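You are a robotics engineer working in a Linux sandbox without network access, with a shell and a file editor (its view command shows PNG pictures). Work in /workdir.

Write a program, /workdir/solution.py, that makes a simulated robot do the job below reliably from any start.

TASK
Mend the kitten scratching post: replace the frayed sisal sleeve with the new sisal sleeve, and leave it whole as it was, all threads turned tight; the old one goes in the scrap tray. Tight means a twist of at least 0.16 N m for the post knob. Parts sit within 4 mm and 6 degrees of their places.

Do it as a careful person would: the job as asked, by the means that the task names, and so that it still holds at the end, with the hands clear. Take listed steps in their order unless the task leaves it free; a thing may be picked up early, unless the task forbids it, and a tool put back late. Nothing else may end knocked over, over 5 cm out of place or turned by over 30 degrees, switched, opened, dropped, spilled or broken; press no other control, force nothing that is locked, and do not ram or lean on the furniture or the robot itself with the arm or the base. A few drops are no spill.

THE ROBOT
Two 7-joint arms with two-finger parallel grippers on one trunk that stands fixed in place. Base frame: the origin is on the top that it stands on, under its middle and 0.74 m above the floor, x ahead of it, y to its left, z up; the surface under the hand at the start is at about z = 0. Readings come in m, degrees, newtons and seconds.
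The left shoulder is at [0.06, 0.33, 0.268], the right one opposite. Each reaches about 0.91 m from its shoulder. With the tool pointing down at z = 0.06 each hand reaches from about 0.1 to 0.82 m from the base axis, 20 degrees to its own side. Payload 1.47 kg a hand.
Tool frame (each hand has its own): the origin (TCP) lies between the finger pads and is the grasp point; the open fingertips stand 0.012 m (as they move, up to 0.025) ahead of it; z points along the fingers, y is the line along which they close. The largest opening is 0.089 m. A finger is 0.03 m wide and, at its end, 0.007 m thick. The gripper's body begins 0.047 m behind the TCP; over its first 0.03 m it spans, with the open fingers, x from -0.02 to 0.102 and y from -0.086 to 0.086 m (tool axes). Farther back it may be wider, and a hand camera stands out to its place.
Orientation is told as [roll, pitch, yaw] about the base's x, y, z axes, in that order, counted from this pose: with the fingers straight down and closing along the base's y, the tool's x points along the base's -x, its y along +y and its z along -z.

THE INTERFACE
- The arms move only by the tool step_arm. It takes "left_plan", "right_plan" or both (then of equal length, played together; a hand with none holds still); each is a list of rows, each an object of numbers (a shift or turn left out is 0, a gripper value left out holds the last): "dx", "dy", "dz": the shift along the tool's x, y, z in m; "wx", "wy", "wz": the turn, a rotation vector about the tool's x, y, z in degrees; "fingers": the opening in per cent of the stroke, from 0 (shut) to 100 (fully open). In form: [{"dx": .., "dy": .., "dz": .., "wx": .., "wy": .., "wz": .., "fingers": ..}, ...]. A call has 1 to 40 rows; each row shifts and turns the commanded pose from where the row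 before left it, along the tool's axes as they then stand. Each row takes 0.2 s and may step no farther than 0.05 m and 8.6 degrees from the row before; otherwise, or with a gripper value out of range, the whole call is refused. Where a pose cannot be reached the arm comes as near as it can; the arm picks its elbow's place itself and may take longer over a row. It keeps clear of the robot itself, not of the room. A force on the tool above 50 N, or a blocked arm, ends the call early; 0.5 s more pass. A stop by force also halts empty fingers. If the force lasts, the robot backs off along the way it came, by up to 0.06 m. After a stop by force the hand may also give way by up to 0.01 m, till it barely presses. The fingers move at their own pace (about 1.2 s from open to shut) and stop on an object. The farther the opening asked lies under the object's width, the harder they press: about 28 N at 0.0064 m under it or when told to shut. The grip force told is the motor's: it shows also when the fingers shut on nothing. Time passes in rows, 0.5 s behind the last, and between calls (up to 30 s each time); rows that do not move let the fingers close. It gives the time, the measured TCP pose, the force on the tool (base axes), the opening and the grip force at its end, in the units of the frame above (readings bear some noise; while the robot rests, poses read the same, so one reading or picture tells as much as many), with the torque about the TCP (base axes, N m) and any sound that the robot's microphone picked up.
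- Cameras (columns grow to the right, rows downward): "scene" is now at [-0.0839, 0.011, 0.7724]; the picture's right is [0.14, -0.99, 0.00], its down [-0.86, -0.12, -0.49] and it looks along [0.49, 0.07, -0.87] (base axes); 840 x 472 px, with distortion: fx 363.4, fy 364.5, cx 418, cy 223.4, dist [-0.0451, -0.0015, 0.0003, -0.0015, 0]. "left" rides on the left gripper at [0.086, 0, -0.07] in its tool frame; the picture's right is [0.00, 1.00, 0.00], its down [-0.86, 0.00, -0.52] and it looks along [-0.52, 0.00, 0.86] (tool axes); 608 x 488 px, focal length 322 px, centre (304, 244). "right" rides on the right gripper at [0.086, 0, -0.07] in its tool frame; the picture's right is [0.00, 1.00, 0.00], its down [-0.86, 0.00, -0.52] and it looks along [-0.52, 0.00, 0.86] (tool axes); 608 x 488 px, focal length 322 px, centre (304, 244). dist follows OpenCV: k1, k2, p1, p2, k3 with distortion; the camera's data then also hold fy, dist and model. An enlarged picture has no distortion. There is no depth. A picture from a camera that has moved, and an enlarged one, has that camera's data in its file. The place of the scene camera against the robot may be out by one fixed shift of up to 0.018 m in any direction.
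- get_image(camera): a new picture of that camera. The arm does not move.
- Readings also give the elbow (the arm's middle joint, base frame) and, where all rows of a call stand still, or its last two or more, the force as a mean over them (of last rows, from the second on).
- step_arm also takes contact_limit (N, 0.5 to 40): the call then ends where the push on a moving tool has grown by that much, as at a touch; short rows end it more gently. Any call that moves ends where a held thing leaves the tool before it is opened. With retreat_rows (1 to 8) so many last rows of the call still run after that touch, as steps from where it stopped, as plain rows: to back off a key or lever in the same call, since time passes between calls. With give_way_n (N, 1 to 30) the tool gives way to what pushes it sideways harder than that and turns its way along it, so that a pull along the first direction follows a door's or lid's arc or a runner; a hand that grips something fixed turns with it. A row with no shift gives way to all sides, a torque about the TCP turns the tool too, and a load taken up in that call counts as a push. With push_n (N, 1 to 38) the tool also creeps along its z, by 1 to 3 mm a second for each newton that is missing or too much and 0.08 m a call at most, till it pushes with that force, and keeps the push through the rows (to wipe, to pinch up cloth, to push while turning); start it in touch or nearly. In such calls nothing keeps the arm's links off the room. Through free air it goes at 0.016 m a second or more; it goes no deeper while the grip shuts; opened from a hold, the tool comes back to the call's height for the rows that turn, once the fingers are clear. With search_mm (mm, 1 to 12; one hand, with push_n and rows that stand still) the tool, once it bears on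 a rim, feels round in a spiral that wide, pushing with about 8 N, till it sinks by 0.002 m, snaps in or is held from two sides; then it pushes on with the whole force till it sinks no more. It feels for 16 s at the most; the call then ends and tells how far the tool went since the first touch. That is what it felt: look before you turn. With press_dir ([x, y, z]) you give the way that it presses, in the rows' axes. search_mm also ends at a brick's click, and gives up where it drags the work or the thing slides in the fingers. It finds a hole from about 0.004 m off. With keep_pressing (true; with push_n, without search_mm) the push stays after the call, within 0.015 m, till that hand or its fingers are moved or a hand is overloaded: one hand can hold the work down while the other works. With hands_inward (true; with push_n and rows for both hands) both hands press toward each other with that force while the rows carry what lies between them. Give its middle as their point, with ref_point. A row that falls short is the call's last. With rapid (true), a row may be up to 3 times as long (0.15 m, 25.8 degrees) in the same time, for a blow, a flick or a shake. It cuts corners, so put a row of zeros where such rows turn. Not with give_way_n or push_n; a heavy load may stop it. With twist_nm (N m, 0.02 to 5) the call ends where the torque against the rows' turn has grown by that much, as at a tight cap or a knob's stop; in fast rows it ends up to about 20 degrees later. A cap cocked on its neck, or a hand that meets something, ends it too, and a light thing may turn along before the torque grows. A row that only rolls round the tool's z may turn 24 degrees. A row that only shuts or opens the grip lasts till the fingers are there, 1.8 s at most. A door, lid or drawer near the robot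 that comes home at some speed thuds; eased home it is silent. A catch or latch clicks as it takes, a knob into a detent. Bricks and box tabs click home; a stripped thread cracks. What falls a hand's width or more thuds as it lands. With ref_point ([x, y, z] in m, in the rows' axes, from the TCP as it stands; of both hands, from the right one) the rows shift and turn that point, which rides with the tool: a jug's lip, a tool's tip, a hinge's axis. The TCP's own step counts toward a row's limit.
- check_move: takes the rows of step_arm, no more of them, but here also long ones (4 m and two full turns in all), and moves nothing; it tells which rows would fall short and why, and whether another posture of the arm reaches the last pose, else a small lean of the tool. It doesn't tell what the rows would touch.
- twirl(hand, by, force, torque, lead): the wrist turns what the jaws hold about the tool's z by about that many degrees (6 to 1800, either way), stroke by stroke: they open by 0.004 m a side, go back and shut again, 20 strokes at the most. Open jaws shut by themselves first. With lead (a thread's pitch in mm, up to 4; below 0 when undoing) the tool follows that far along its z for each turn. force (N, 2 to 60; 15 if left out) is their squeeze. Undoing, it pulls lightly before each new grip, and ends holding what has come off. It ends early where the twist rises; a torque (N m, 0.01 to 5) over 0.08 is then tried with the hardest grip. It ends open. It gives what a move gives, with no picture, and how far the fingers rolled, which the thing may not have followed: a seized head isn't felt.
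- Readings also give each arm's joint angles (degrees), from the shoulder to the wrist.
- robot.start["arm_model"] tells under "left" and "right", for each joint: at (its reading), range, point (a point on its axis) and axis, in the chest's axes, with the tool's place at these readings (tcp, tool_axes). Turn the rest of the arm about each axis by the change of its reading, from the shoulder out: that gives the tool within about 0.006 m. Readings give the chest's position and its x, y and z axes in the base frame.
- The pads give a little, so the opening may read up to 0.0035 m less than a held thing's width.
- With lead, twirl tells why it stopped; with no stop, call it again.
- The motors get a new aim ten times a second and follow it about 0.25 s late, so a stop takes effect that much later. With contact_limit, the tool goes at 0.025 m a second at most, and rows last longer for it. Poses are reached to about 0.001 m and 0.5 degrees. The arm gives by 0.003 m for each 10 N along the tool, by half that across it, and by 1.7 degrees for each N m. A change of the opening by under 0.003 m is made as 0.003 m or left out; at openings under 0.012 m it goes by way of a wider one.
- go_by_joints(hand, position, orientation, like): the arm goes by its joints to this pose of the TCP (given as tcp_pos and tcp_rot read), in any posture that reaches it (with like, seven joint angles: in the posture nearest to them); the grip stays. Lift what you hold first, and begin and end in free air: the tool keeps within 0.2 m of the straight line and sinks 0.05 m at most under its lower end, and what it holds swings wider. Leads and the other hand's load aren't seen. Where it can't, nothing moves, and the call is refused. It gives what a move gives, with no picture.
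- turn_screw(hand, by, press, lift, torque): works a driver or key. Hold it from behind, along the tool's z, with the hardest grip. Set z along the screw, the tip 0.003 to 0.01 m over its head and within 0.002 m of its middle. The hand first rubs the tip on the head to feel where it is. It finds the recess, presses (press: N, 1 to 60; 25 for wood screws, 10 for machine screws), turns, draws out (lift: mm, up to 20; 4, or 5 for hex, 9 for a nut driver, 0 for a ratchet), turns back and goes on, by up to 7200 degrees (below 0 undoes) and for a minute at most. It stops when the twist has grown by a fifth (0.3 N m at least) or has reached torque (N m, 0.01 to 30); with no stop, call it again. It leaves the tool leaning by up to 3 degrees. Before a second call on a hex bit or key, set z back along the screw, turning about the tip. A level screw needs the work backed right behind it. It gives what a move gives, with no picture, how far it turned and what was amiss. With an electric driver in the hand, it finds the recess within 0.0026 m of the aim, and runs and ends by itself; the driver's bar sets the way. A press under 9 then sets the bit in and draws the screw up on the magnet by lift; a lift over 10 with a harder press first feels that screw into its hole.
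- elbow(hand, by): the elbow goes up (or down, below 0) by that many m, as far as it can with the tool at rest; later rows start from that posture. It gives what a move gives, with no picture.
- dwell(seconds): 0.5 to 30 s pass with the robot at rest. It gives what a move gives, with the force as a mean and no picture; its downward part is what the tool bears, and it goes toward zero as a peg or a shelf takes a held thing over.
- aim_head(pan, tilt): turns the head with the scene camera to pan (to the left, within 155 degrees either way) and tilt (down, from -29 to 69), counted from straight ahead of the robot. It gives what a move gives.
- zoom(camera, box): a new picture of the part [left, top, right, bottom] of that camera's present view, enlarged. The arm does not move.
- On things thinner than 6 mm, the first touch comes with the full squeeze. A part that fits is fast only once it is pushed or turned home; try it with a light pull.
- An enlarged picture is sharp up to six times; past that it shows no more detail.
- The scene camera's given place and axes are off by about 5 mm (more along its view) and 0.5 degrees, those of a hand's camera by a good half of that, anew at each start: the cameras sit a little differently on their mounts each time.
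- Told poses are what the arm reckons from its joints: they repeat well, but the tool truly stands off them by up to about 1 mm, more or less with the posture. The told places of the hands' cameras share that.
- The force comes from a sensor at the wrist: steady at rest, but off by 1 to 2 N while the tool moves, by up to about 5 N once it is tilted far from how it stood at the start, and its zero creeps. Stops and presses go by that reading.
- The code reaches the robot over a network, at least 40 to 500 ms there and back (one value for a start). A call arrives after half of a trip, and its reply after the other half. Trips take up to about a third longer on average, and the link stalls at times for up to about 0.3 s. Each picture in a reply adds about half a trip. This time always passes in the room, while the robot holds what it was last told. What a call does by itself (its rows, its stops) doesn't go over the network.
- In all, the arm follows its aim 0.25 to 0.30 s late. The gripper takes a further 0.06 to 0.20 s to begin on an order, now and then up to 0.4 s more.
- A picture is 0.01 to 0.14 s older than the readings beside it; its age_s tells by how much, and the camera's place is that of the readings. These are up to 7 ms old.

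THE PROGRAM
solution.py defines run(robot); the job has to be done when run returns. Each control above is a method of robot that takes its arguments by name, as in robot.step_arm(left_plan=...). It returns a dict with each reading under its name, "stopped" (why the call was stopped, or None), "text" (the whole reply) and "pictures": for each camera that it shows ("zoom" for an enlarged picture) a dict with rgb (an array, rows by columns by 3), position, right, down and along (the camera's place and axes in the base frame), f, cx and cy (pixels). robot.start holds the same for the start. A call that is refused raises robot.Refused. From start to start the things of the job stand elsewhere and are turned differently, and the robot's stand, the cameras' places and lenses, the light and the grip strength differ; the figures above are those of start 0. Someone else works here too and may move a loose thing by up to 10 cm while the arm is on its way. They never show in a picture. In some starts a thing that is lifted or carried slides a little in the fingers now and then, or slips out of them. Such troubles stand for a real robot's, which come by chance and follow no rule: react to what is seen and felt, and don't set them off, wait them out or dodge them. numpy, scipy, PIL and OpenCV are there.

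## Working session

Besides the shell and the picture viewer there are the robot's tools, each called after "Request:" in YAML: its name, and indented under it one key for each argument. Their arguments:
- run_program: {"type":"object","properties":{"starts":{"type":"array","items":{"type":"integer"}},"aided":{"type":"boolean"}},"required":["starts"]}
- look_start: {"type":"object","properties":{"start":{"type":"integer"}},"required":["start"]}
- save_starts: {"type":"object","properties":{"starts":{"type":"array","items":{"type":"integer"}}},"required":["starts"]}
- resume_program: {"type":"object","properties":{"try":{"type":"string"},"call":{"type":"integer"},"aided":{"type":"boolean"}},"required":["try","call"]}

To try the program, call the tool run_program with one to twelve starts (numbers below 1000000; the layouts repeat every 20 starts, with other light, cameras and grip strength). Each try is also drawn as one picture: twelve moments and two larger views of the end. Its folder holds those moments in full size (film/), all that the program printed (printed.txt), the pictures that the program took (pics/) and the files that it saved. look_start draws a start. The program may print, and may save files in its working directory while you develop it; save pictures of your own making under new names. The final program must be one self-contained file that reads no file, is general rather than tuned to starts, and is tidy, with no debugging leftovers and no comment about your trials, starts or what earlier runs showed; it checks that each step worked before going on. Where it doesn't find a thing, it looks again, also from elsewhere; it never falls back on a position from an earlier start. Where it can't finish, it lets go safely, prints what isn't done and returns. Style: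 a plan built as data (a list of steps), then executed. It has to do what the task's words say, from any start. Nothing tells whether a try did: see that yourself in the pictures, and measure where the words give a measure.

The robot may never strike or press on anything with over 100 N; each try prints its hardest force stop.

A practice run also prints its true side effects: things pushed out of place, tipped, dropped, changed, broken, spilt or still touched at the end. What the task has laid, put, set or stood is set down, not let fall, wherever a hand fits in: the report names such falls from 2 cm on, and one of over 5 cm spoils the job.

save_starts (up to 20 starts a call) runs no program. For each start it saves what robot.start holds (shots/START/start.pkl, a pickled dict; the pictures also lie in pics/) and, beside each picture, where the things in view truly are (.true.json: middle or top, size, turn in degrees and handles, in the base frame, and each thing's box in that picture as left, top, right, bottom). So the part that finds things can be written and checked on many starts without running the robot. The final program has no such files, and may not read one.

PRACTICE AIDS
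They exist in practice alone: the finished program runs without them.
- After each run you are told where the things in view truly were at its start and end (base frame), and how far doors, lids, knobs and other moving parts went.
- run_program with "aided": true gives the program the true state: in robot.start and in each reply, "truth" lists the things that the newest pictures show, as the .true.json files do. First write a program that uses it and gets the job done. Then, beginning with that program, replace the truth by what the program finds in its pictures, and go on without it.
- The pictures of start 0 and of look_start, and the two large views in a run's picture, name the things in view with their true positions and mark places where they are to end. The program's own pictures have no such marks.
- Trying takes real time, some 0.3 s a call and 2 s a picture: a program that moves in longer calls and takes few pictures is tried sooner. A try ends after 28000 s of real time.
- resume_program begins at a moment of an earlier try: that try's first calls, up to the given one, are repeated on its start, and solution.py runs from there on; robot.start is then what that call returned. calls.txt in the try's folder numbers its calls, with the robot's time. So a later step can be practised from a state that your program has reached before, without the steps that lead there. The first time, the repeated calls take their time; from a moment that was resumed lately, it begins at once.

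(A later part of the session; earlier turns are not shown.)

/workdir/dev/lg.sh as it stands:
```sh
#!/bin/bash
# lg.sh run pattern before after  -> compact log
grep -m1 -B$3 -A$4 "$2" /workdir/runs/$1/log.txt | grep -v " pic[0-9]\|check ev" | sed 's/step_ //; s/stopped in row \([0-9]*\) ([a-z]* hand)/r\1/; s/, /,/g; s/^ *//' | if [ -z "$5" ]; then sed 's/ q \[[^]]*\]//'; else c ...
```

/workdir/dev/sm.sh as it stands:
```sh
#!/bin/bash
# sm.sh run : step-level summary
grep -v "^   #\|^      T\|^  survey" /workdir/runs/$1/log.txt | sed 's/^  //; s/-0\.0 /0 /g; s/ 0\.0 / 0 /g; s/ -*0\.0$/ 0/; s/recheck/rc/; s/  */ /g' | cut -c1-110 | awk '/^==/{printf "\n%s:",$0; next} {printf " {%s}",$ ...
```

```bash
cd /workdir && dev/sm.sh 016_start1; echo; dev/sm.sh 016_start0 | tail -14 | head -5;  echo; dev/sm.sh 016_start9 | tail -15 | head -7
```

```text
== find the post, the tray and the leaflet 0:
== measure the post and the cameras 16.4: {rc 0.06 0.10 -7.2 -9.8 0 | 0 0.0 -1.6} {rc 0.45 0.53 1.6 -1.3 0 | 0 0.0 0.4} {rc 0.66 0.72 0.7 -0.1 0 | 0 0.0 -0.5} {calibrated 19 [0.4 1.2 3. ] [-0.0018, -0.002, -0.0061, 0.0283, -0.0788, -0.0141, 0.0005, 0.0012, -0.0, 0.0718,} {rc 0.49 0.53 -0.3 -0.7 -1.3 | -0.2 0.1 5.6} {rc -0.07 -0.04 0.6 -0.7 -5.9 | -1.1 8.9 -1.5} {search new sleeve 0.49 [0.2481 0.2574 0.085 ] 0 1.4}
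== find the new sleeve 70.4:
== unscrew the post knob and lay it aside 70.4: {rc 0.07 0.18 5.5 7.7 0 | 0 0.0 0.6} {rc 0.48 0.53 0.5 -0.8 0 | 0 0.0 0.1} {rc 0.65 0.67 -0.4 0.2 0 | 0 0.0 0.2} {rc 0.62 0.67 -1.2 0 1.5 | 0 0.0 0} {rc 0.40 0.41 0.4 -0.9 -1.2 | -3.3 1.5 -0.5} {confirm post knob 0.4 [ 0.5008 -0.2495 0.014 ] 0 -44.5}
== lay the toy arm aside 305.4: {rc 0.07 0.18 17.5 105.0 0 | 0 0.0 0.3} {rc 0.49 0.50 0.5 -0.1 0 | 0 0.0 -0.2} {rc 0.65 0.67 -0.3 0.3 0 | 0 0.0 0.3} {rc 0.59 0.60 0.2 -0.3 -0.6 | -0.5 -1.1 0} {confirm toy arm 0.59 [0.2897 0.0702 0.2355] 0 89.9} {rc 0.48 0.52 1.1 0 -0.3 | 0 1.4 0} {rc 0.59 0.61 -0.4 0.3 -0.7 | 0.5 0.9 0} {confirm toy arm 0.59 [ 0.639 -0.2497 0.0075] 0 -45.2}
== lay the brush ring aside 341.3: {rc 0.08 0.30 5.0 -0.1 0 | 0 0.0 0.6} {rc 0.49 0.52 0.6 -0.5 0 | 0 0.0 0} {rc 0.65 0.67 -0.3 0.3 0 | 0 0.0 0.3} {rc 0.61 0.66 1.3 0 -0.8 | 0 0.5 0} {rc 0.48 0.45 0.1 -1.1 1.3 | -1.4 -0.2 1.2} {confirm brush ring 0.48 [ 0.5204 -0.3299 0.015 ] 0 90.2}
== lay the oak ring aside 381.1: {rc 0.07 0.29 5.3 -0.5 0 | 0 0.0 0.9} {rc 0.49 0.52 0.5 -0.4 0 | 0 0.0 -0.3} {rc 0.65 0.67 -0.3 0.3 0 | 0 0.0 0.3} {rc 0.56 0.57 0.2 0 -0.5 | 0 0.1 0} {rc 0.41 0.47 0.2 0.4 0 | 1.6 -0.3 2.5} {confirm oak ring 0.41 [ 0.4392 -0.3301 0.008 ] 0 -179.4}
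== lay the frayed sleeve in the scrap tray 421.1: {rc -0.00 0.15 -3.0 -66.9 0 | 0 0.0 0.6} {rc 0.49 0.52 0.6 -0.7 0 | 0 0.0 -0.2} {rc 0.66 0.68 -0.3 0.2 0 | 0 0.0 0.3} {rc 0.64 0.75 0.9 0 -0.8 | 0 0 0} {rc 0.00 0.14 63.2 -10.2 0 | 0 0.0 -0.1} {rc -0.16 -0.06 -5.0 8.9 0 | 0 0.0 -6.2} {rc 0.15 0.23 -6.9 -1.1 0 | 0 0.0 0.8} {rc 0.65 0.65 0.1 0 -0.1 | 0 -0.3 0} {rc 0.58 0.59 -0.3 -0.1 -0.9 | -0.8 -1.1 0} {confirm frayed sleeve 0.58 [ 0.2884 -0.1274 0.04 ] 90 0.3}
== put the new sleeve on 477.2: {rc 0.38 0.46 -1.5 -0.4 -1.4 | -1.7 -0.5 -0.4} {confirm new sleeve 0.46 [0.2448 0.2557 0.0836] 2 0.8} {rc 0.91 0.93 0.1 0 0.2 | 0 -0.1 0} {rc 0.05 0.15 5.6 7.7 0 | 0 0.0 0.6} {rc 0.35 0.41 0.6 0.3 0 | 0 0.0 0.1} {rc 0.67 0.69 -0.4 0.3 0 | 0 0.0 0.2} {rc 0.87 0.90 0.1 0 0.1 | 0 -0.3 0} {seated -2.0} {rc 0.01 0.24 6.3 14.1 0 | 0 0.0 0.4} {rc 0.36 0.42 0.6 0.3 0 | 0 0.0 0} {rc 0.62 0.64 -0.4 0.5 0 | 0 0.0 0.4}
== put the oak ring back 541.2: {rc 0.36 0.45 0.8 0.5 0.7 | 2.8 -6.1 -2.4} {confirm oak ring 0.45 [ 0.4393 -0.3303 0.0087] 7 178.9} {rc 0.48 0.49 0.1 0.2 0.1 | -0.3 1.7 -0.4} {confirm oak ring 0.48 [ 0.4392 -0.3302 0.0087] 7 -171.7} {rc 0.72 0.64 2.3 0 -0.4 | 0 -19.9 0} {rc 0.05 0.16 6.2 7.4 0 | 0 0.0 0.9} {rc 0.36 0.42 0.6 0.3 0 | 0 0.0 0} {rc 0.62 0.65 -0.4 0.6 0 | 0 0.0 0.4} {rc 0.46 0.52 0.5 0 0.1 | 0 0.6 0} {seated 0.8} {rc -0.02 0.15 17.3 104.4 0 | 0 0.0 -0.2} {rc 0.36 0.42 0.6 0.3 0 | 0 0.0 0} {rc 0.61 0.65 -0.4 0.7 0 | 0 0.0 0.4}
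== put the brush ring back 592.2: {rc 0.41 0.45 -0.7 0.4 0.6 | 1.2 2.7 0.7} {confirm brush ring 0.41 [ 0.5199 -0.3296 0.015 ] 0 90.5} {rc 0.80 0.81 -0.4 0 0.2 | 0 -0.3 0} {rc 0.04 0.18 6.0 7.7 0 | 0 0.0 0.8} {rc 0.36 0.41 0.6 0.3 0 | 0 0.0 -0.1} {rc 0.61 0.65 -0.4 0.6 0 | 0 0.0 0.4} {rc 0.53 0.59 0 0.0 -0.5 | 0 0.1 0} {seated -0.2} {rc -0.01 0.15 17.7 104.6 0 | 0 0.0 0.3} {rc 0.36 0.42 0.6 0.3 0 | 0 0.0 -0.1} {rc 0.61 0.65 -0.3 0.7 0 | 0 0.0 0.5}
== put the toy arm back 640.8: {rc 0.61 0.62 0.1 -0.5 -0.9 | -1.8 0.3 -0.1} {confirm toy arm 0.61 [ 0.6391 -0.25 0.0075] 0 -45.1} {rc 0.69 0.70 0.2 0 0.1 | 0 0 0} {rc -0.05 0.10 31.2 101.7 0 | 0 0.0 -1.3} {rc 0.36 0.42 0.7 0.4 0 | 0 0.0 -0.1} {rc 0.61 0.65 -0.4 0.6 0 | 0 0.0 0.5} {rc 0.44 0.52 1.4 0 -2.1 | 0 1.6 0} {seated 2.2} {rc 0.01 0.15 17.7 106.1 0 | 0 0.0 0.5} {rc 0.36 0.42 0.7 0.4 0 | 0 0.0 -0.1} {rc 0.61 0.64 -0.4 0.7 0 | 0 0.0 0.4} {rc 0.59 0.60 -0.3 -0.3 -0.6 | -0.7 0.8 0} {confirm toy arm 0.59 [0.2901 0.0693 0.2355] 0 89.7}
== screw the post knob on tight 683.0: {rc 0.36 0.39 -1.7 0.4 -2.4 | 7.6 -7.0 -5.7} {confirm post knob 0.36 [ 0.4992 -0.249 0.014 ] 0 -48.8} {rc 0.71 0.72 -0.5 0 0.2 | 0 -0.7 0} {rc 0.13 0.24 5.4 7.7 0 | 0 0.0 0.6} {rc 0.36 0.42 0.7 0.3 0 | 0 0.0 0} {rc 0.61 0.66 -0.4 0.6 0 | 0 0.0 0.4} {rc 0.44 0.46 -1.5 0 1.0 | 0 -0.7 0} {seated -0.7} {rc 0.12 0.17 0.3 -0.9 0 | 0 0.0 -1.2} {rc 0.35 0.42 0.6 0.4 0 | 0 0.0 -0.2} {rc 0.62 0.65 -0.1 0.5 0 | 0 0.0 0.4}
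== take the hands clear 888.8: {The scratching post is mended.}

== lay the toy arm aside 294.5: {rc 0.04 0.17 25.4 6.6 0 | 0 0.0 -0.8} {rc 0.49 0.56 -17.6 0.4 0 | 0 0.0 -0.3} {rc 0.69 0.72 -0.3 -0.2 0 | 0 0.0 0.1} {rc 0.60 0.61 0.1 -0.5 -1.1 | -0.9 -0.1 0} {confirm toy arm 0.6 [0.2899 0.0706 0.2355] 0 90.0} {rc 0.48 0.52 1.1 0 -0.4 | 0 1.1 0} {rc 0.59 0.62 -0.2 0.2 -0.6 | 1.4 0.9 0} {confirm toy arm 0.59 [ 0.3805 -0.3094 0.0075] 0 0}
== lay the brush ring aside 325.5: {rc 0.10 0.18 2.6 0.1 0 | 0 0.0 -0.5} {rc 0.49 0.57 -17.6 0.4 0 | 0 0.0 -0.3} {rc 0.69 0.71 -0.4 -0.2 0 | 0 0.0 0.1} {rc 0.42 0.43 0.1 0 0.1 | 0 0.1 0} {rc 0.41 0.46 1.6 0 0.8 | 1.6 -1.7 -5.5} {confirm brush ring 0.41 [ 0.599 -0.2884 0.015 ] 0 179.2}
== lay the oak ring aside 358.4: {rc 0.07 0.23 2.4 0 0.0 | 0 0.0 -0.6} {rc 0.57 0.55 17.4 -2.7 0 | 0 0.0 0} {rc 0.69 0.72 -0.3 -0.2 0 | 0 0.0 0.1} {rc 0.53 0.54 -0.3 0 0.3 | 0 0.2 0} {rc 0.52 0.49 0.5 -0.2 1.2 | 1.7 -3.3 2.2} {confirm oak ring 0.52 [ 0.4406 -0.2289 0.008 ] 0 135.5}
== lay the frayed sleeve in the scrap tray 391.0: {rc 0.09 0.28 1.3 7.1 0 | 0 0.0 -0.6} {rc 0.56 0.54 17.3 -2.3 0 | 0 0.0 0.3} {rc 0.68 0.70 -0.4 -0.2 0 | 0 0.0 0.1} {rc 0.62 0.64 0.5 0 0 | 0 -0.3 0} {rc 0.02 0.20 -4.2 44.0 0 | 0 0.0 -0.7} {rc -0.17 -0.07 -8.1 -0.2 0 | 0 0.0 -4.2} {rc 0.70 0.72 -0.4 -0.2 0 | 0 0.0 0.1} {rc 0.46 0.58 0.9 0 0 | 0 -1.4 0} {lay the frayed sleeve in the scrap tray: the frayed sleeve did not come to rest at the right height}
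== let go safely 434.1: {rc 0.53 0.54 -0.1 0 0.2 | 0 0.4 0} {rc 0.38 0.41 -2.2 -2.9 3.3 | -4.4 3.7 0} {confirm frayed sleeve 0.38 [ 0.4393 -0.09 0.075 ] 0 44.3}

== lay the frayed sleeve in the scrap tray 389.9: {rc 0.23 0.28 2.2 0.7 0 | 0 0.0 -0.1} {rc 0.70 0.71 -0.7 0.1 0 | 0 0.0 -0.1} {rc 0.65 0.68 0.3 0.3 0 | 0 0.0 0.3} {rc 0.77 0.77 0.1 0 -0.2 | 0 0.5 0} {rc 0.22 0.27 2.4 0.2 0 | 0 0.0 0} {rc -0.16 -0.08 4.3 -29.1 0 | 0 0.0 8.8} {rc 0.55 0.59 0.7 0.3 0 | 0 0.0 -0.2} {rc 0.55 0.67 1.0 0 -0.3 | 0 0.4 0} {rc 0.53 0.57 -0.1 -0.1 -0.6 | -1.5 0.2 -0.1} {confirm frayed sleeve 0.53 [0.283 0.0091 0.04 ] 90 -8.2}
== put the new sleeve on 432.2: {rc 0.29 0.35 2.5 4.5 -2.0 | -1.1 -0.1 0.1} {confirm new sleeve 0.29 [ 0.6344 -0.0164 0.085 ] 0 0.1} {rc 0.87 0.89 0.3 0 0 | 0 0.1 0} {put the new sleeve on: the part has left the fingers}
== let go safely 458.5:
== put the new sleeve on 460.8: {rc 0.49 0.52 0 -0.2 1.3 | -0.2 -0.4 0.4} {rc -0.02 0.06 0.4 -6.4 -2.7 | -0.6 -5.0 -3.4} {search new sleeve 0.49 [ 0.6326 -0.0156 0.085 ] 0 -1.0} {rc 0.39 0.42 0.1 -0.4 -0.5 | 1.3 0.1 1.7} {confirm new sleeve 0.39 [ 0.6319 -0.0165 0.085 ] 0 -1.0} {rc 0.84 0.93 0.5 0 -0.6 | 0 0 0} {rc 0.22 0.27 2.4 0.3 0 | 0 0.0 0} {rc 0.41 0.44 -0.7 -0.2 0 | 0 0.0 -0.3} {rc 0.65 0.69 0.4 0.3 0 | 0 0.0 0.3} {rc 0.70 0.70 0 0 0 | 0 0.0 0} {seated 0.7} {rc 0.22 0.26 0.3 0.3 0 | 0 0.0 0.3} {rc 0.40 0.49 -0.9 -0.7 0 | 0 0.0 -0.2} {rc 0.66 0.69 0.3 0.3 0 | 0 0.0 0.3}
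== put the oak ring back 541.4: {rc 0.51 0.54 -0.2 0 0.2 | -0.6 0.2 5.2} {confirm oak ring 0.51 [0.6215 0.248 0.008 ] 0 136.7} {put the oak ring back: the fingers do not hold the oak ring}
== let go safely 554.6:
== put the oak ring back 558.7: {rc 0.60 0.59 0.1 -0.1 0.6 | 1.3 0.9 2.9} {confirm oak ring 0.6 [0.6319 0.2018 0.008 ] 0 136.4} {rc 0.19 0.21 -0.8 -0.8 2.8 | 7.4 -0.4 0.3} {rc 0.09 0.21 1.1 0.8 -8.7 | -0.7 4.7 0.7} {search oak ring 0.21 [0.4658 0.0127 0.1813] 5 -0.4} {rc 0.20 0.21 -3.0 -2.8 -5.1 | 9.1 1.0 0.5} {rc 0.11 0.22 0.6 0 -8.9 | 2.2 8.5 -2.4} {search oak ring 0.22 [0.4647 0.0105 0.1811] 9 -2.4} {rc 0.21 0.19 -0.7 -0.4 -1.1 | 2.8 -3.7 1.8} {rc 0.06 0.15 -0.3 2.3 -6.1 | -5.7 8.2 -0.7} {search oak ring 0.21 [0.2099 0.2646 0.0275] 90 -2.5} {rc 0.23 0.24 -1.2 -0.4 -6.6 | -1.3 0 0.3} {rc 0.07 0.31 6.5 1.9 -15.5 | -2.3 0.4 2.2} {search oak ring 0.31 [0.4703 0.012 0.1745] 2 3.4} {rc 0.21 0.25 1.7 0.1 0 | 0 0.0 0.1} {rc 0.48 0.50 0.3 0.1 0 | 0 0.0 0.5} {rc 0.66 0.69 0.2 0.3 0 | 0 0.0 0.3} {put the oak ring back: the fingers met something on their way to the oak ring}
```

```bash
cd /workdir && dev/lg.sh 016_start0 "did not come to rest" 26 1; echo; dev/lg.sh 016_start9 "do not hold the oak" 12 22
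```

```text
#107 l t405.2 [0.2902,0.0705,0.4119] [0.4,-49.8,71.2] F [0.1,-0.2,-0.5] w 0.0801 0.1 
#108 l t413.9 [0.2893,0.071,0.213] [0.4,-49.8,71.2] F [0.2,-0.2,-0.2] w 0.0801 0.1 
#109 l t417.0 [0.2902,0.071,0.1561] [0.4,-49.8,71.1] F [0.0,0.0,-0.4] w 0.0801 0.0 
#110 l t418.4 [0.2901,0.071,0.1559] [-0.3,-50.0,71.6] F [0.1,-0.3,-0.2] w 0.0547 27.8 
#112 l t423.9 [0.2901,0.0704,0.4006] [-0.4,-50.0,71.8] F [0.2,-0.1,-2.0] w 0.0547 27.8 
T frayed sisal sleeve [0.29,0.07,0.352] -90.0 0
recheck 0.62 0.64 0.5 -0.0 0.0 | -0.0 -0.3 -0.0
T frayed sisal sleeve [0.29,0.07,0.351] -90.0 0
#115 l t429.9 [0.3222,-0.1259,0.1132] [0.3,40.0,-0.2] F [0.4,0.6,-1.6] w 0.0547 27.8 
T frayed sisal sleeve [0.273,-0.126,0.114] -91.0 90
T frayed sisal sleeve [0.274,-0.126,0.114] -91.0 90
recheck 0.02 0.20 -4.2 44.0 0.0 | 0.0 0.0 -0.7
recheck -0.17 -0.07 -8.1 -0.2 0.0 | 0.0 0.0 -4.2
recheck 0.70 0.72 -0.4 -0.2 0.0 | 0.0 0.0 0.1
T frayed sisal sleeve [0.274,-0.126,0.115] -91.0 90
recheck 0.46 0.58 0.9 -0.0 -0.0 | -0.0 -1.4 -0.0
#119 l t434.1 [0.3231,-0.1262,0.0669] [0.3,40.0,-0.2] F [0.3,0.7,-1.9] w 0.0547 27.6 r12: TOUCH
T frayed sisal sleeve [0.274,-0.126,0.068] -91.0 90
T scrap tray inside [0.289,-0.128,0.014] -90.0 None
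T scrap tray [0.289,-0.128,0.026] -90.0 0
lay the frayed sleeve in the scrap tray: the frayed sleeve did not come to rest at the right height
== let go safely 434.1

recheck 0.66 0.69 0.3 0.3 0.0 | 0.0 0.0 0.3
== put the oak ring back 541.4
#176 l t548.1 [0.6216,0.2475,0.104] [0.1,0.0,134.3] F [0.3,0.0,0.0] w 0.0826 0.0 
recheck 0.51 0.54 -0.2 -0.0 0.2 | -0.6 0.2 5.2
confirm oak ring 0.51 [0.6215 0.248  0.008 ] 0 136.7
#178 l t549.2 [0.6217,0.2476,0.1041] [0.1,0.0,136.5] F [0.3,0.1,0.1] w 0.0826 0.0 
#179 l t553.1 [0.6221,0.2474,0.0306] [0.2,0.0,136.5] F [0.4,0.2,0.7] w 0.0829 0.2 r15: TOUCH
T oak ring [0.624,0.197,0.008] -153.0 0
#180 l t554.6 [0.6233,0.2457,0.0347] [0.2,0.4,136.4] F [-1.0,-1.1,6.1] w 0.0474 2.0 
T oak ring [0.645,0.216,0.008] -153.0 0
put the oak ring back: the fingers do not hold the oak ring
== let go safely 554.6
#181 l t556.9 [0.6239,0.2463,0.0353] [0.3,0.4,136.4] F [0.3,0.0,0.1] w 0.0771 0.1 
T oak ring [0.631,0.202,0.008] -153.0 0
#182 l t558.7 [0.6214,0.2471,0.0733] [0.0,0.1,136.4] F [0.3,0.1,0.0] w 0.0771 0.0 
== put the oak ring back 558.7
#184 l t560.8 [0.621,0.2485,0.1043] [-0.1,0.2,136.9] F [0.2,0.1,-0.2] w 0.0832 0.1 
recheck 0.60 0.59 0.1 -0.1 0.6 | 1.3 0.9 2.9
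confirm oak ring 0.6 [0.6319 0.2018 0.008 ] 0 136.4
#187 l t564.5 [0.6319,0.2611,0.3603] [-0.4,20.2,-179.8] F [0.6,-0.6,-0.5] w 0.089 0.1 
#190 l t567.3 [0.6313,0.1408,0.3598] [-0.3,19.9,150.0] F [0.3,-0.6,-0.1] w 0.089 0.1 
recheck 0.19 0.21 -0.8 -0.8 2.8 | 7.4 -0.4 0.3
recheck 0.09 0.21 1.1 0.8 -8.7 | -0.7 4.7 0.7
search oak ring 0.21 [0.4658 0.0127 0.1813] 5 -0.4
#194 l t575.6 [0.4697,0.2302,0.36] [0.0,19.8,-120.2] F [0.5,-0.2,-0.1] w 0.089 0.0 
```

```bash
cd /workdir && wc -l src/*.py && cat dev/build.sh && cat src/1_head.py src/2_arm.py
```

```text
  241 src/1_head.py
  230 src/2_arm.py
  307 src/3_vision.py
  226 src/4_bench.py
  447 src/5_job.py
 1451 total
#!/bin/bash
# build.sh final | dev [extra files] | raw files...
cd /workdir
m=$1; shift
if [ $m = final ]; then cat src/*.py | grep -v "# DEV$" > solution.py; exit; fi
if [ $m = dev ]; then cat src/*.py "$@" > solution.py; else cat "$@" > solution.py; fi
python3 -c "
import pickle; print('\n_STRIP=True\n_ARM_MODEL=',pickle.load(open('shots/0/start.pkl','rb'))['arm_model'])" >> solution.py
cat dev/spy.py >> solution.py; python3 -m py_compile solution.py
"""Mend the kitten scratching post: swap its frayed sisal sleeve for the new one.

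The post is a loose foot with a rod. On the rod sit, from below, the sleeve, an oak ring, a brush ring
and a toy arm; a knob on a threaded stud holds them. PLAN, at the end of this file, lists the steps.

Lengths are in metres and angles in degrees. A tool pose is [x, y, z, yaw, lean]: at lean 0 the fingers
point down, and above 0 they point toward the heading yaw, with the hand's camera beneath them.
"""
from dataclasses import dataclass
from itertools import cycle

import cv2
import numpy as np
from scipy.optimize import least_squares
from scipy.spatial.transform import Rotation

# --------------------------------------------------------------------------------------------- things

ROD_RADIUS, ROD_TOP, STUD_TOP = 0.011, 0.242, 0.257
THREAD_PITCH_MM, THREAD_LENGTH = 1.25, 0.007
TIGHT_NM = 0.25
STROKE = 0.089
TOUCH_N, SEAT_N, GIVE_WAY_N = 4.5, 9.0, 2.0

# Colours, as the ranges of log brightness, log(red / green) and log(blue / green).
RED = ((0, 9), (0.52, 9), (-9, 9))
TEAL = ((0, 9), (-9, -0.25), (-0.27, 9))
GREEN_OR_GREY = ((0, 9), (-0.5, 0.15), (-9, 9))
GREY = ((4.1, 9), (-0.12, 0.2), (-0.26, 9))
WHITE = ((4.5, 9), (-0.12, 0.25), (-0.34, 9))
BLACK = ((0, 4.75), (-0.12, 0.24), (-0.42, 9))
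BROWN = ((0, 4.8), (0.1, 0.5), (-9, -0.22))
WOOD = ((0, 9), (0.18, 0.55), (-9, -0.3))
STRAW = ((4.1, 9), (0.08, 0.42), (-9, -0.36))


@dataclass(frozen=True)
class Slab:
    """A thing with a rectangular ground plan. Its place is the middle of its top."""
    name: str
    colour: tuple
    half: tuple         # half its length and width
    corner: float       # radius of its corners
    top: float


@dataclass(frozen=True)
class Part:
    """A part of the post. Its place is the middle of its round body."""
    name: str
    colour: tuple
    width: float        # between the jaws
    radius: float       # of its rims
    bore: float = 0.0   # radius of its hole
    bevel: float = 0.0  # how far the rims lie back from its ends
    height: float = 0.0
    seat: float = 0.0   # z of its underside on the post
    grip: float = 0.0   # distance of the grasp point from its middle
    lean: float = 0.0   # of the hand that holds it upright


BOARD = Slab("board", GREEN_OR_GREY, (0.272, 0.097), 0.018, 0.01)
FOOT = Slab("post's foot", GREY, (0.0903, 0.0903), 0.02, 0.032)
TRAY = Slab("scrap tray", RED, (0.092, 0.069), 0.012, 0.042)
LEAFLET = Slab("leaflet", WHITE, (0.21, 0.0965), 0.0, 0.265)
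TRAY_FLOOR = 0.014
LEAFLET_RIDGE = 0.058   # how far behind its middle the leaflet's top edge stands

KNOB = Part("post knob", BLACK, 0.036, 0.0184, 0.0, 0.0033, 0.028, 0.243, 0.015)
TOY = Part("toy arm", RED, 0.046, 0.0234, 0.012, 0.0005, 0.015, 0.228, 0.018)
BRUSH = Part("brush ring", TEAL, 0.051, 0.0222, 0.0116, 0.0008, 0.03, 0.198, 0.012)
OAK = Part("oak ring", WOOD, 0.055, 0.0294, 0.0116, 0.0018, 0.016, 0.182, 0.0215)
OLD = Part("frayed sleeve", BROWN, 0.052, 0.028, 0.0115, 0.0005, 0.15, 0.032, 0.05, 50.0)
NEW = Part("new sleeve", STRAW, 0.052, 0.028, 0.0115, 0.0005, 0.15, 0.032, 0.05, 50.0)
BALL = Part("toy ball", RED, 0.028, 0.014)
TOY_BALLS = np.array([[0.0662, 0, 0.0185], [-0.0662, 0, 0.0185]])


class Trouble(Exception):
    """Something did not go as it should."""


class Slipped(Trouble):
    """The held part has left the fingers."""


class NoWay(Trouble):
    """There is no clear route to a pose."""


# ------------------------------------------------------------------------------------------- geometry

def wrap(angle, period=360.0):
    """The angle brought to within half a period of zero."""
    return (angle + period / 2) % period - period / 2


def heading(yaw):
    yaw = np.radians(yaw)
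    return np.stack([np.cos(yaw), np.sin(yaw)], -1)


def bearing(vector):
    return np.degrees(np.arctan2(vector[..., 1], vector[..., 0]))


def norm(vectors):
    return np.linalg.norm(vectors, axis=-1)


def unit(vectors):
    return vectors / np.maximum(norm(vectors), 1e-12)[..., None]


def grid(*values):
    """Rows with every combination of the values."""
    return np.stack(np.meshgrid(*values, indexing="ij"), -1).reshape(-1, len(values))


def pose(xy, z, yaw, lean=0.0):
    return np.array([xy[0], xy[1], z, yaw, lean], float)


def at_height(tool_pose, z):
    return pose(tool_pose, z, *tool_pose[3:])


def raised(tool_pose, by):
    return at_height(tool_pose, tool_pose[2] + by)


def tool_axes(yaw, lean):
    """The tool's axes, as columns in the base frame."""
    yaw, lean = np.broadcast_arrays(np.radians(yaw), np.radians(lean))
    cy, sy, cl, sl = np.cos(yaw), np.sin(yaw), np.cos(lean), np.sin(lean)
    columns = [[-cl * cy, -cl * sy, -sl], [-sy, cy, 0 * cy], [sl * cy, sl * sy, -cl]]
    return np.stack([np.stack(column, -1) for column in columns], -1)


@dataclass(frozen=True, eq=False)
class Place:
    """A point with axes (as columns), or an array of such."""
    centre: np.ndarray
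    axes: np.ndarray

    @classmethod
    def at(cls, xy, z, yaw=0.0, roll=0.0):
        """Rolled about its own x, which points along the heading yaw."""
        x, y, z, yaw, roll = np.broadcast_arrays(*np.asarray(xy, float).T, z, yaw, roll)
        turn = Rotation.from_euler("xz", np.stack([roll, yaw], -1), degrees=True)
        return cls(np.stack([x, y, z], -1), turn.as_matrix())

    @property
    def xy(self):
        return self.centre[..., :2]

    @property
    def z(self):
        return self.centre[..., 2]

    @property
    def axis(self):
        return self.axes[..., 2]

    @property
    def yaw(self):
        return bearing(self.axes[..., 0])

    @property
    def tilt(self):
        return np.degrees(np.arccos(np.clip(self.axis[..., 2], -1, 1)))

    def __getitem__(self, index):
        return Place(self.centre[index], self.axes[index])

    def __matmul__(self, other):
        return Place(self.centre + (self.axes @ other.centre[..., None])[..., 0], self.axes @ other.axes)

    def inverse(self):
        return Place(-self.axes.T @ self.centre, self.axes.T)

    def points(self, local):
        return self.centre[..., None, :] + local @ np.swapaxes(self.axes, -1, -2)

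    def balls(self, local):
        """Balls [x, y, z, radius] given in these axes."""
        return np.column_stack([self.points(local[:, :3]), local[:, 3]])


def half_height(part, axis):
    """How far the part's round body reaches under its middle, with its axis pointing this way."""
    return abs(axis[..., 2]) * part.height / 2 + norm(axis[..., :2]) * part.width / 2


def part_balls(part):
    """Balls [x, y, z, radius] that cover the part, in its own axes."""
    if part is TOY:
        ends = np.vstack([TOY_BALLS, TOY_BALLS * [1, 0, 0], TOY_BALLS * [0.6, 0, 0]])
        return np.vstack([np.insert(ends, 3, BALL.radius + 0.001, 1), [0, 0, 0, part.radius]])
    spread = max(part.height / 2 - 0.023, 0)
    return grid([0], [0], np.linspace(-spread, spread, 1 + int(spread / 0.015)), [part.width / 2 + 0.004])


def corners(slab, place):
    return place.points(np.array([[1, 1, 0], [-1, 1, 0], [-1, -1, 0], [1, -1, 0]]) * [*slab.half, 0])


def block(xy, top, half=(0.0, 0.0), yaw=0.0, radius=0.0):
    """An upright obstacle on the table: a rectangle grown by a radius."""
    return [xy[0], xy[1], *heading(yaw), *half, radius, top]


def blocks_of(thing, place):
    """Blocks that cover the thing."""
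    if isinstance(thing, Part):
        return [block((x, y), z + radius, radius=radius) for x, y, z, radius in place.balls(part_balls(thing))]
    if thing is TRAY:
        ends = corners(TRAY, place)
        return [block((a + b) / 2, TRAY.top, (norm(a - b) / 2, 0), bearing(a - b), 0.003)
                for a, b in zip(ends, np.roll(ends, 1, 0))]
    if thing is LEAFLET:
        return [block(place.xy + 0.067 * step * heading(place.yaw + 90), LEAFLET.top * (step + 0.2),
                      np.subtract(LEAFLET.half, (0, 0.067 * step)), place.yaw) for step in np.arange(5) / 5]
    return [block(place.xy, thing.top, thing.half, place.yaw)]


def outside(points, blocks):
    """How far each point lies outside the ground plan of each block (below 0: inside)."""
    x, y, cos, sin, half_u, half_v, radius, _ = np.asarray(blocks).T
    dx, dy = points[..., 0, None] - x, points[..., 1, None] - y
    u, v = abs(dx * cos + dy * sin) - half_u, abs(dy * cos - dx * sin) - half_v
    return np.hypot(np.maximum(u, 0), np.maximum(v, 0)) + np.minimum(np.maximum(u, v), 0) - radius


def clearance(points, blocks):
    """The distance of each point from the nearest block."""
    aside, above = outside(points, blocks), points[..., 2, None] - np.asarray(blocks)[:, 7]
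    gap = np.hypot(np.maximum(aside, 0), np.maximum(above, 0)) + np.minimum(np.maximum(aside, above), 0)
    return gap.min(-1)


# ----------------------------------------------------------------------------------------------- arms

class Link:
    """The robot and its latest readings."""

    def __init__(self, robot):
        self.robot, self.now = robot, robot.start

    def call(self, name, **arguments):
        try:
            reply = getattr(self.robot, name)(**arguments)
        except self.robot.Refused as refusal:
            raise Trouble(f"{name} was refused: {refusal}") from refusal
        if "left_tcp_pos" in reply:
            self.now = reply
        return reply


def finger_balls(opening):
    """Balls [x, y, z, radius] in the tool frame that cover the fingers and the palm."""
    side = opening / 2 + 0.004
    finger = np.array([[0.006, side, 0.013, 0.006], [-0.006, side, 0.013, 0.006], [0, side + 0.003, -0.012, 0.014],
                       [0, side + 0.014, -0.05, 0.022]])
    return np.vstack([finger, finger * [1, -1, 1, 1], [0, 0, -0.068, 0.021]])


class Arm:
    """One arm: its kinematics, the rehearsal of routes, and checked moves."""

    # Balls in the tool frame that cover the hand behind its fingers, with the camera.
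    HAND = np.array([[0, 0.045, -0.09, 0.03], [0, -0.045, -0.09, 0.03], [0, 0, -0.118, 0.04], [0, 0, -0.16, 0.045],
                     [0, 0, -0.205, 0.045], [0, 0, -0.25, 0.05], [0.092, 0, -0.08, 0.026], [0.06, 0, -0.11, 0.018]])
    LINK_RADIUS = 0.07
    FULL_STRETCH = 0.645    # from shoulder to wrist
    # The least x and z of a route's middle stretch, and the share of the way before and after that stretch.
    DETOURS = [(-1, 0, 0.3), (-1, 0.2, 0), (-1, 0.33, 0), (-1, 0.42, 0), (0.25, 0.33, 0.3), (0.3, 0.45, 0.2)]

    def __init__(self, link, side):
        self.link, self.side = link, side
        model, chest = link.robot.start["arm_model"][side], np.array(link.now["chest position"])
        self.zero, self.limits = np.radians(model["at"]), np.radians(model["range"])
        self.points, self.axes = np.array(model["point"]) + chest, unit(np.array(model["axis"]))
        self.home = Place(np.array(model["tcp"]) + chest, np.array(model["tool_axes"]).T)
        self.shoulder = self.points[0, :2]
        self.aim = self.tool

    def reading(self, name):
        return np.array(self.link.now[f"{self.side}_{name}"], float)

    @property
    def joints(self):
        return np.radians(self.reading("joint angles"))[None]

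    @property
    def tool(self):
        """The tool's place as it is read."""
        turn = Rotation.from_euler("xyz", self.reading("tcp_rot"), degrees=True).as_matrix()
        return Place(self.reading("tcp_pos"), turn @ np.diag([-1.0, 1.0, -1.0]))

    @property
    def pose(self):
        """The pose that the arm was last told to hold."""
        yaw = bearing(self.aim.axes[:, 1]) - 90
        lean = np.degrees(np.arctan2(self.aim.axis[:2] @ heading(yaw), -self.aim.axis[2]))
        rolled = -np.sign(self.axes[6] @ self.home.axis) * self.reading("joint angles")[6]
        expected = self.easy_yaw(self.aim.xy) + rolled
        return pose(self.aim.xy, self.aim.z, expected + wrap(yaw - expected), lean)

    def easy_yaw(self, xy):
        """The yaw at which the wrist is in the middle of its range over this place."""
        return bearing(np.asarray(xy)[..., :2] - self.shoulder) + 180

    def unwound(self, poses):
        """The poses with their yaw counted so that the wrist need not pass its stop."""
        poses = np.array(poses, float)
        easy = self.easy_yaw(poses)
        poses[..., 3] = easy + wrap(poses[..., 3] - easy)
        return poses

    def forward(self, joints):
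        """Points and axes of the joints, and the tool's place, for rows of joint angles."""
        turn, shift = np.tile(np.eye(3), (len(joints), 1, 1)), np.zeros((len(joints), 3))
        points, axes = [], []
        for point, axis, angles in zip(self.points, self.axes, (joints - self.zero).T):
            points.append(turn @ point + shift)
            axes.append(turn @ axis)
            turn = turn @ Rotation.from_rotvec(angles[:, None] * axis).as_matrix()
            shift = points[-1] - turn @ point
        return np.stack(points, 1), np.stack(axes, 1), Place(shift, turn) @ self.home

    def balls(self, joints, front):
        """Centres and radii of the front balls (fingers and load), then of balls that cover hand and forearm."""
        points, _, tool = self.forward(joints)
        hand = np.vstack([front, self.HAND])
        share = np.linspace(0, 1, 5)[:, None]
        forearm = points[:, None, 5] * (1 - share) + points[:, None, 3] * share
        return np.concatenate([tool.points(hand[:, :3]), forearm], 1), np.r_[hand[:, 3], [self.LINK_RADIUS] * 5]

    def body(self):
        """Balls that cover the whole arm as it stands."""
        centres, radii = self.balls(self.joints, finger_balls(self.reading("width")))
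        points = self.forward(self.joints)[0][0]
        upper = np.vstack([np.linspace([*self.shoulder, 0.05], points[1], 5), np.linspace(points[1], points[3], 6)])
        return np.vstack([np.column_stack([centres[0], radii]), np.insert(upper, 3, self.LINK_RADIUS, 1), [*points[1], 0.09]])

    def follow(self, joints, poses):
        """The least change of the joints that brings the tool to nearby poses, and how far that stretches the arm."""
        wanted = tool_axes(poses[:, 3], poses[:, 4])
        for _ in range(3):
            points, axes, tool = self.forward(joints)
            askew = Rotation.from_matrix(wanted @ tool.axes.transpose(0, 2, 1)).as_rotvec()
            error = np.hstack([poses[:, :3] - tool.centre, askew])
            effect = np.concatenate([np.cross(axes, tool.centre[:, None] - points), axes], 2)
            damped = effect.transpose(0, 2, 1) @ effect + 1e-3 * np.eye(6)
            joints = joints + np.clip(effect @ np.linalg.solve(damped, error[..., None]), -0.5, 0.5)[..., 0]
        return joints, np.where(norm(error[:, :3]) < 0.02, norm(points[:, 5] - points[:, 1]), self.FULL_STRETCH)

    def rehearse(self, routes, front, blocks, other=None):
        """A cost for each route, by its nearness to obstacles and joint stops; infinite where it can't be taken.

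        On an upright leg the front balls may come near the table and whatever stands right beneath the tool.
        """
        routes, blocks = self.unwound(routes), np.array(blocks)
        joints, start = np.tile(self.joints, (len(routes), 1)), np.tile(self.pose, (len(routes), 1))
        others = other.body() if other else None
        gaps, margins, length = [], [], 0
        for end in routes.transpose(1, 0, 2):
            upright = norm((end - start)[:, :2]) < 0.02
            beside = blocks[(outside(end[upright], blocks) > 0.005).all(0)]
            steps = int(np.max(abs(end - start) / [0.025, 0.025, 0.03, 15, 15])) + 1
            for share in np.linspace(0, 1, steps + 1)[1:]:
                joints, stretch = self.follow(joints, start + share * (end - start))
                centres, radii = self.balls(joints, front)
                gap = np.minimum(clearance(centres, blocks), centres[..., 2])
                if gaps:
                    gap[upright, :len(front)] = clearance(centres[upright, :len(front)], beside)
                if other:
                    gap = np.minimum(gap, (norm(centres[:, :, None] - others[:, :3]) - others[:, 3]).min(-1))
                gaps.append(gap - radii)
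                to_stops = np.degrees(np.minimum(joints - self.limits[:, 0], self.limits[:, 1] - joints))
                margins.append(np.column_stack([to_stops, 500 * (self.FULL_STRETCH - stretch)]))
            length = length + norm((end - start) / [1, 1, 1, 600, 600])
            start = end
        gap, margin = np.min(gaps[1:], 0), np.min(margins, 0)
        cost = np.exp(-gap / 0.015).sum(1) + 3 * np.exp(-np.maximum(margin, 0) / 20).sum(1) + 0.6 * length
        possible = (gap > np.minimum(0.002, gaps[0] - 0.002)).all(1) & (margin > np.minimum(4, margins[0] - 1)).all(1)
        return np.where(possible, cost, np.inf)

    def routes(self, goals, rise):
        """Ways to each goal that end with a descent by rise: direct, or by a stretch that is higher and farther out."""
        here, routes = self.pose, []
        for goal in self.unwound(goals):
            entry = raised(goal, rise)
            for least_x, least_z, inset in self.DETOURS:
                middle = np.array([here + inset * (entry - here), entry + inset * (here - entry)])
                middle[:, [0, 2]] = np.maximum(middle[:, [0, 2]], [least_x, least_z])
                routes.append([here, *middle, entry, goal])
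        return np.array(routes)

    def rows(self, poses):
        """The rows that lead from the commanded pose through these poses."""
        rows, before = [], self.aim
        for target in poses:
            after = Place(target[:3], tool_axes(*target[3:]))
            step = before.inverse() @ after
            numbers = np.r_[step.centre, Rotation.from_matrix(step.axes).as_rotvec(degrees=True)]
            rows.append(dict(zip(("dx", "dy", "dz", "wx", "wy", "wz"), numbers.tolist())))
            before = after
        return rows

    def path(self, route, stride, turn, ease):
        """Poses along the route, at most a stride and a turn apart; with ease, each leg starts and ends slowly."""
        poses, start = [], self.pose
        for end in self.unwound(route):
            if norm(end[:2] - start[:2]) < 0.05 and abs(wrap(end[3] - start[3])) < 30:
                end[3] = start[3] + wrap(end[3] - start[3])
            length = max(norm(end[:3] - start[:3]) / stride, norm(end[3:] - start[3:]) / turn, 0.1)
            ramp = [1 / 3, 2 / 3] if ease and length > 2 else [1 / 2] if ease and length > 0.5 else []
            paces = np.array(ramp + [1] * int(np.ceil(length - len(ramp))) + ramp[::-1])
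            poses += [start + share * (end - start) for share in np.cumsum(paces) / paces.sum()]
            start = end
        return poses

    def can_take(self, route):
        """Whether the robot itself finds the route within its reach."""
        rows = self.rows(self.path(route, 0.2, 60, ease=False))
        try:
            return "would fall short" not in self.link.call("check_move", **{f"{self.side}_plan": rows})["text"]
        except Trouble:
            return False

    def act(self, name, **arguments):
        """A call after which the commanded pose is known only from the readings; gives why it stopped."""
        stopped = self.link.call(name, **arguments)["stopped"] or ""
        self.aim = self.tool
        return stopped

    def move(self, *route, speed=0.2, opening=None, touch=None, give_way=None):
        """Go through the route. With touch (N), end at a contact and tell whether there was one."""
        poses = self.path(route, 0.2 * speed, 8.0, ease=touch is None)
        options = {name: force for name, force in (("contact_limit", touch), ("give_way_n", give_way)) if force}
        for first in range(0, len(poses), 40):
            batch, start = poses[first:first + 40], self.aim
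            rows = self.rows(batch)
            if opening is not None:
                rows[0]["fingers"] = min(100.0, 100 * opening / STROKE)
            stopped = self.act("step_arm", **{f"{self.side}_plan": rows}, **options)
            if "left the tool" in stopped:
                raise Slipped("the part has left the fingers")
            if touch and "as was asked" in stopped:
                return True
            if stopped:
                raise Trouble(f"the {self.side} arm {stopped}")
            if not give_way:
                self.arrive(Place(batch[-1][:3], tool_axes(*batch[-1][3:])), norm(batch[-1][:3] - start.centre))
        return False

    def arrive(self, wanted, way):
        """Check that the tool is where it was sent; only what exceeds the arm's slack counts as a change of aim."""
        off, askew = self.tool.centre - wanted.centre, Rotation.from_matrix(wanted.axes.T @ self.tool.axes).as_rotvec()
        if norm(off) > 0.004 + 0.01 * way or norm(askew) > np.radians(2):
            raise Trouble(f"the {self.side} arm fell short of its pose")
        share = max(0.25, 1 - 0.0006 / max(norm(off), 0.0006))
        self.aim = Place(wanted.centre + share * off, wanted.axes @ Rotation.from_rotvec(0.25 * askew).as_matrix())

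    def fingers(self, opening):
        """Drive the jaws to this opening."""
        self.link.call("step_arm", **{f"{self.side}_plan": [{"fingers": min(100.0, 100 * opening / STROKE)}]})
```

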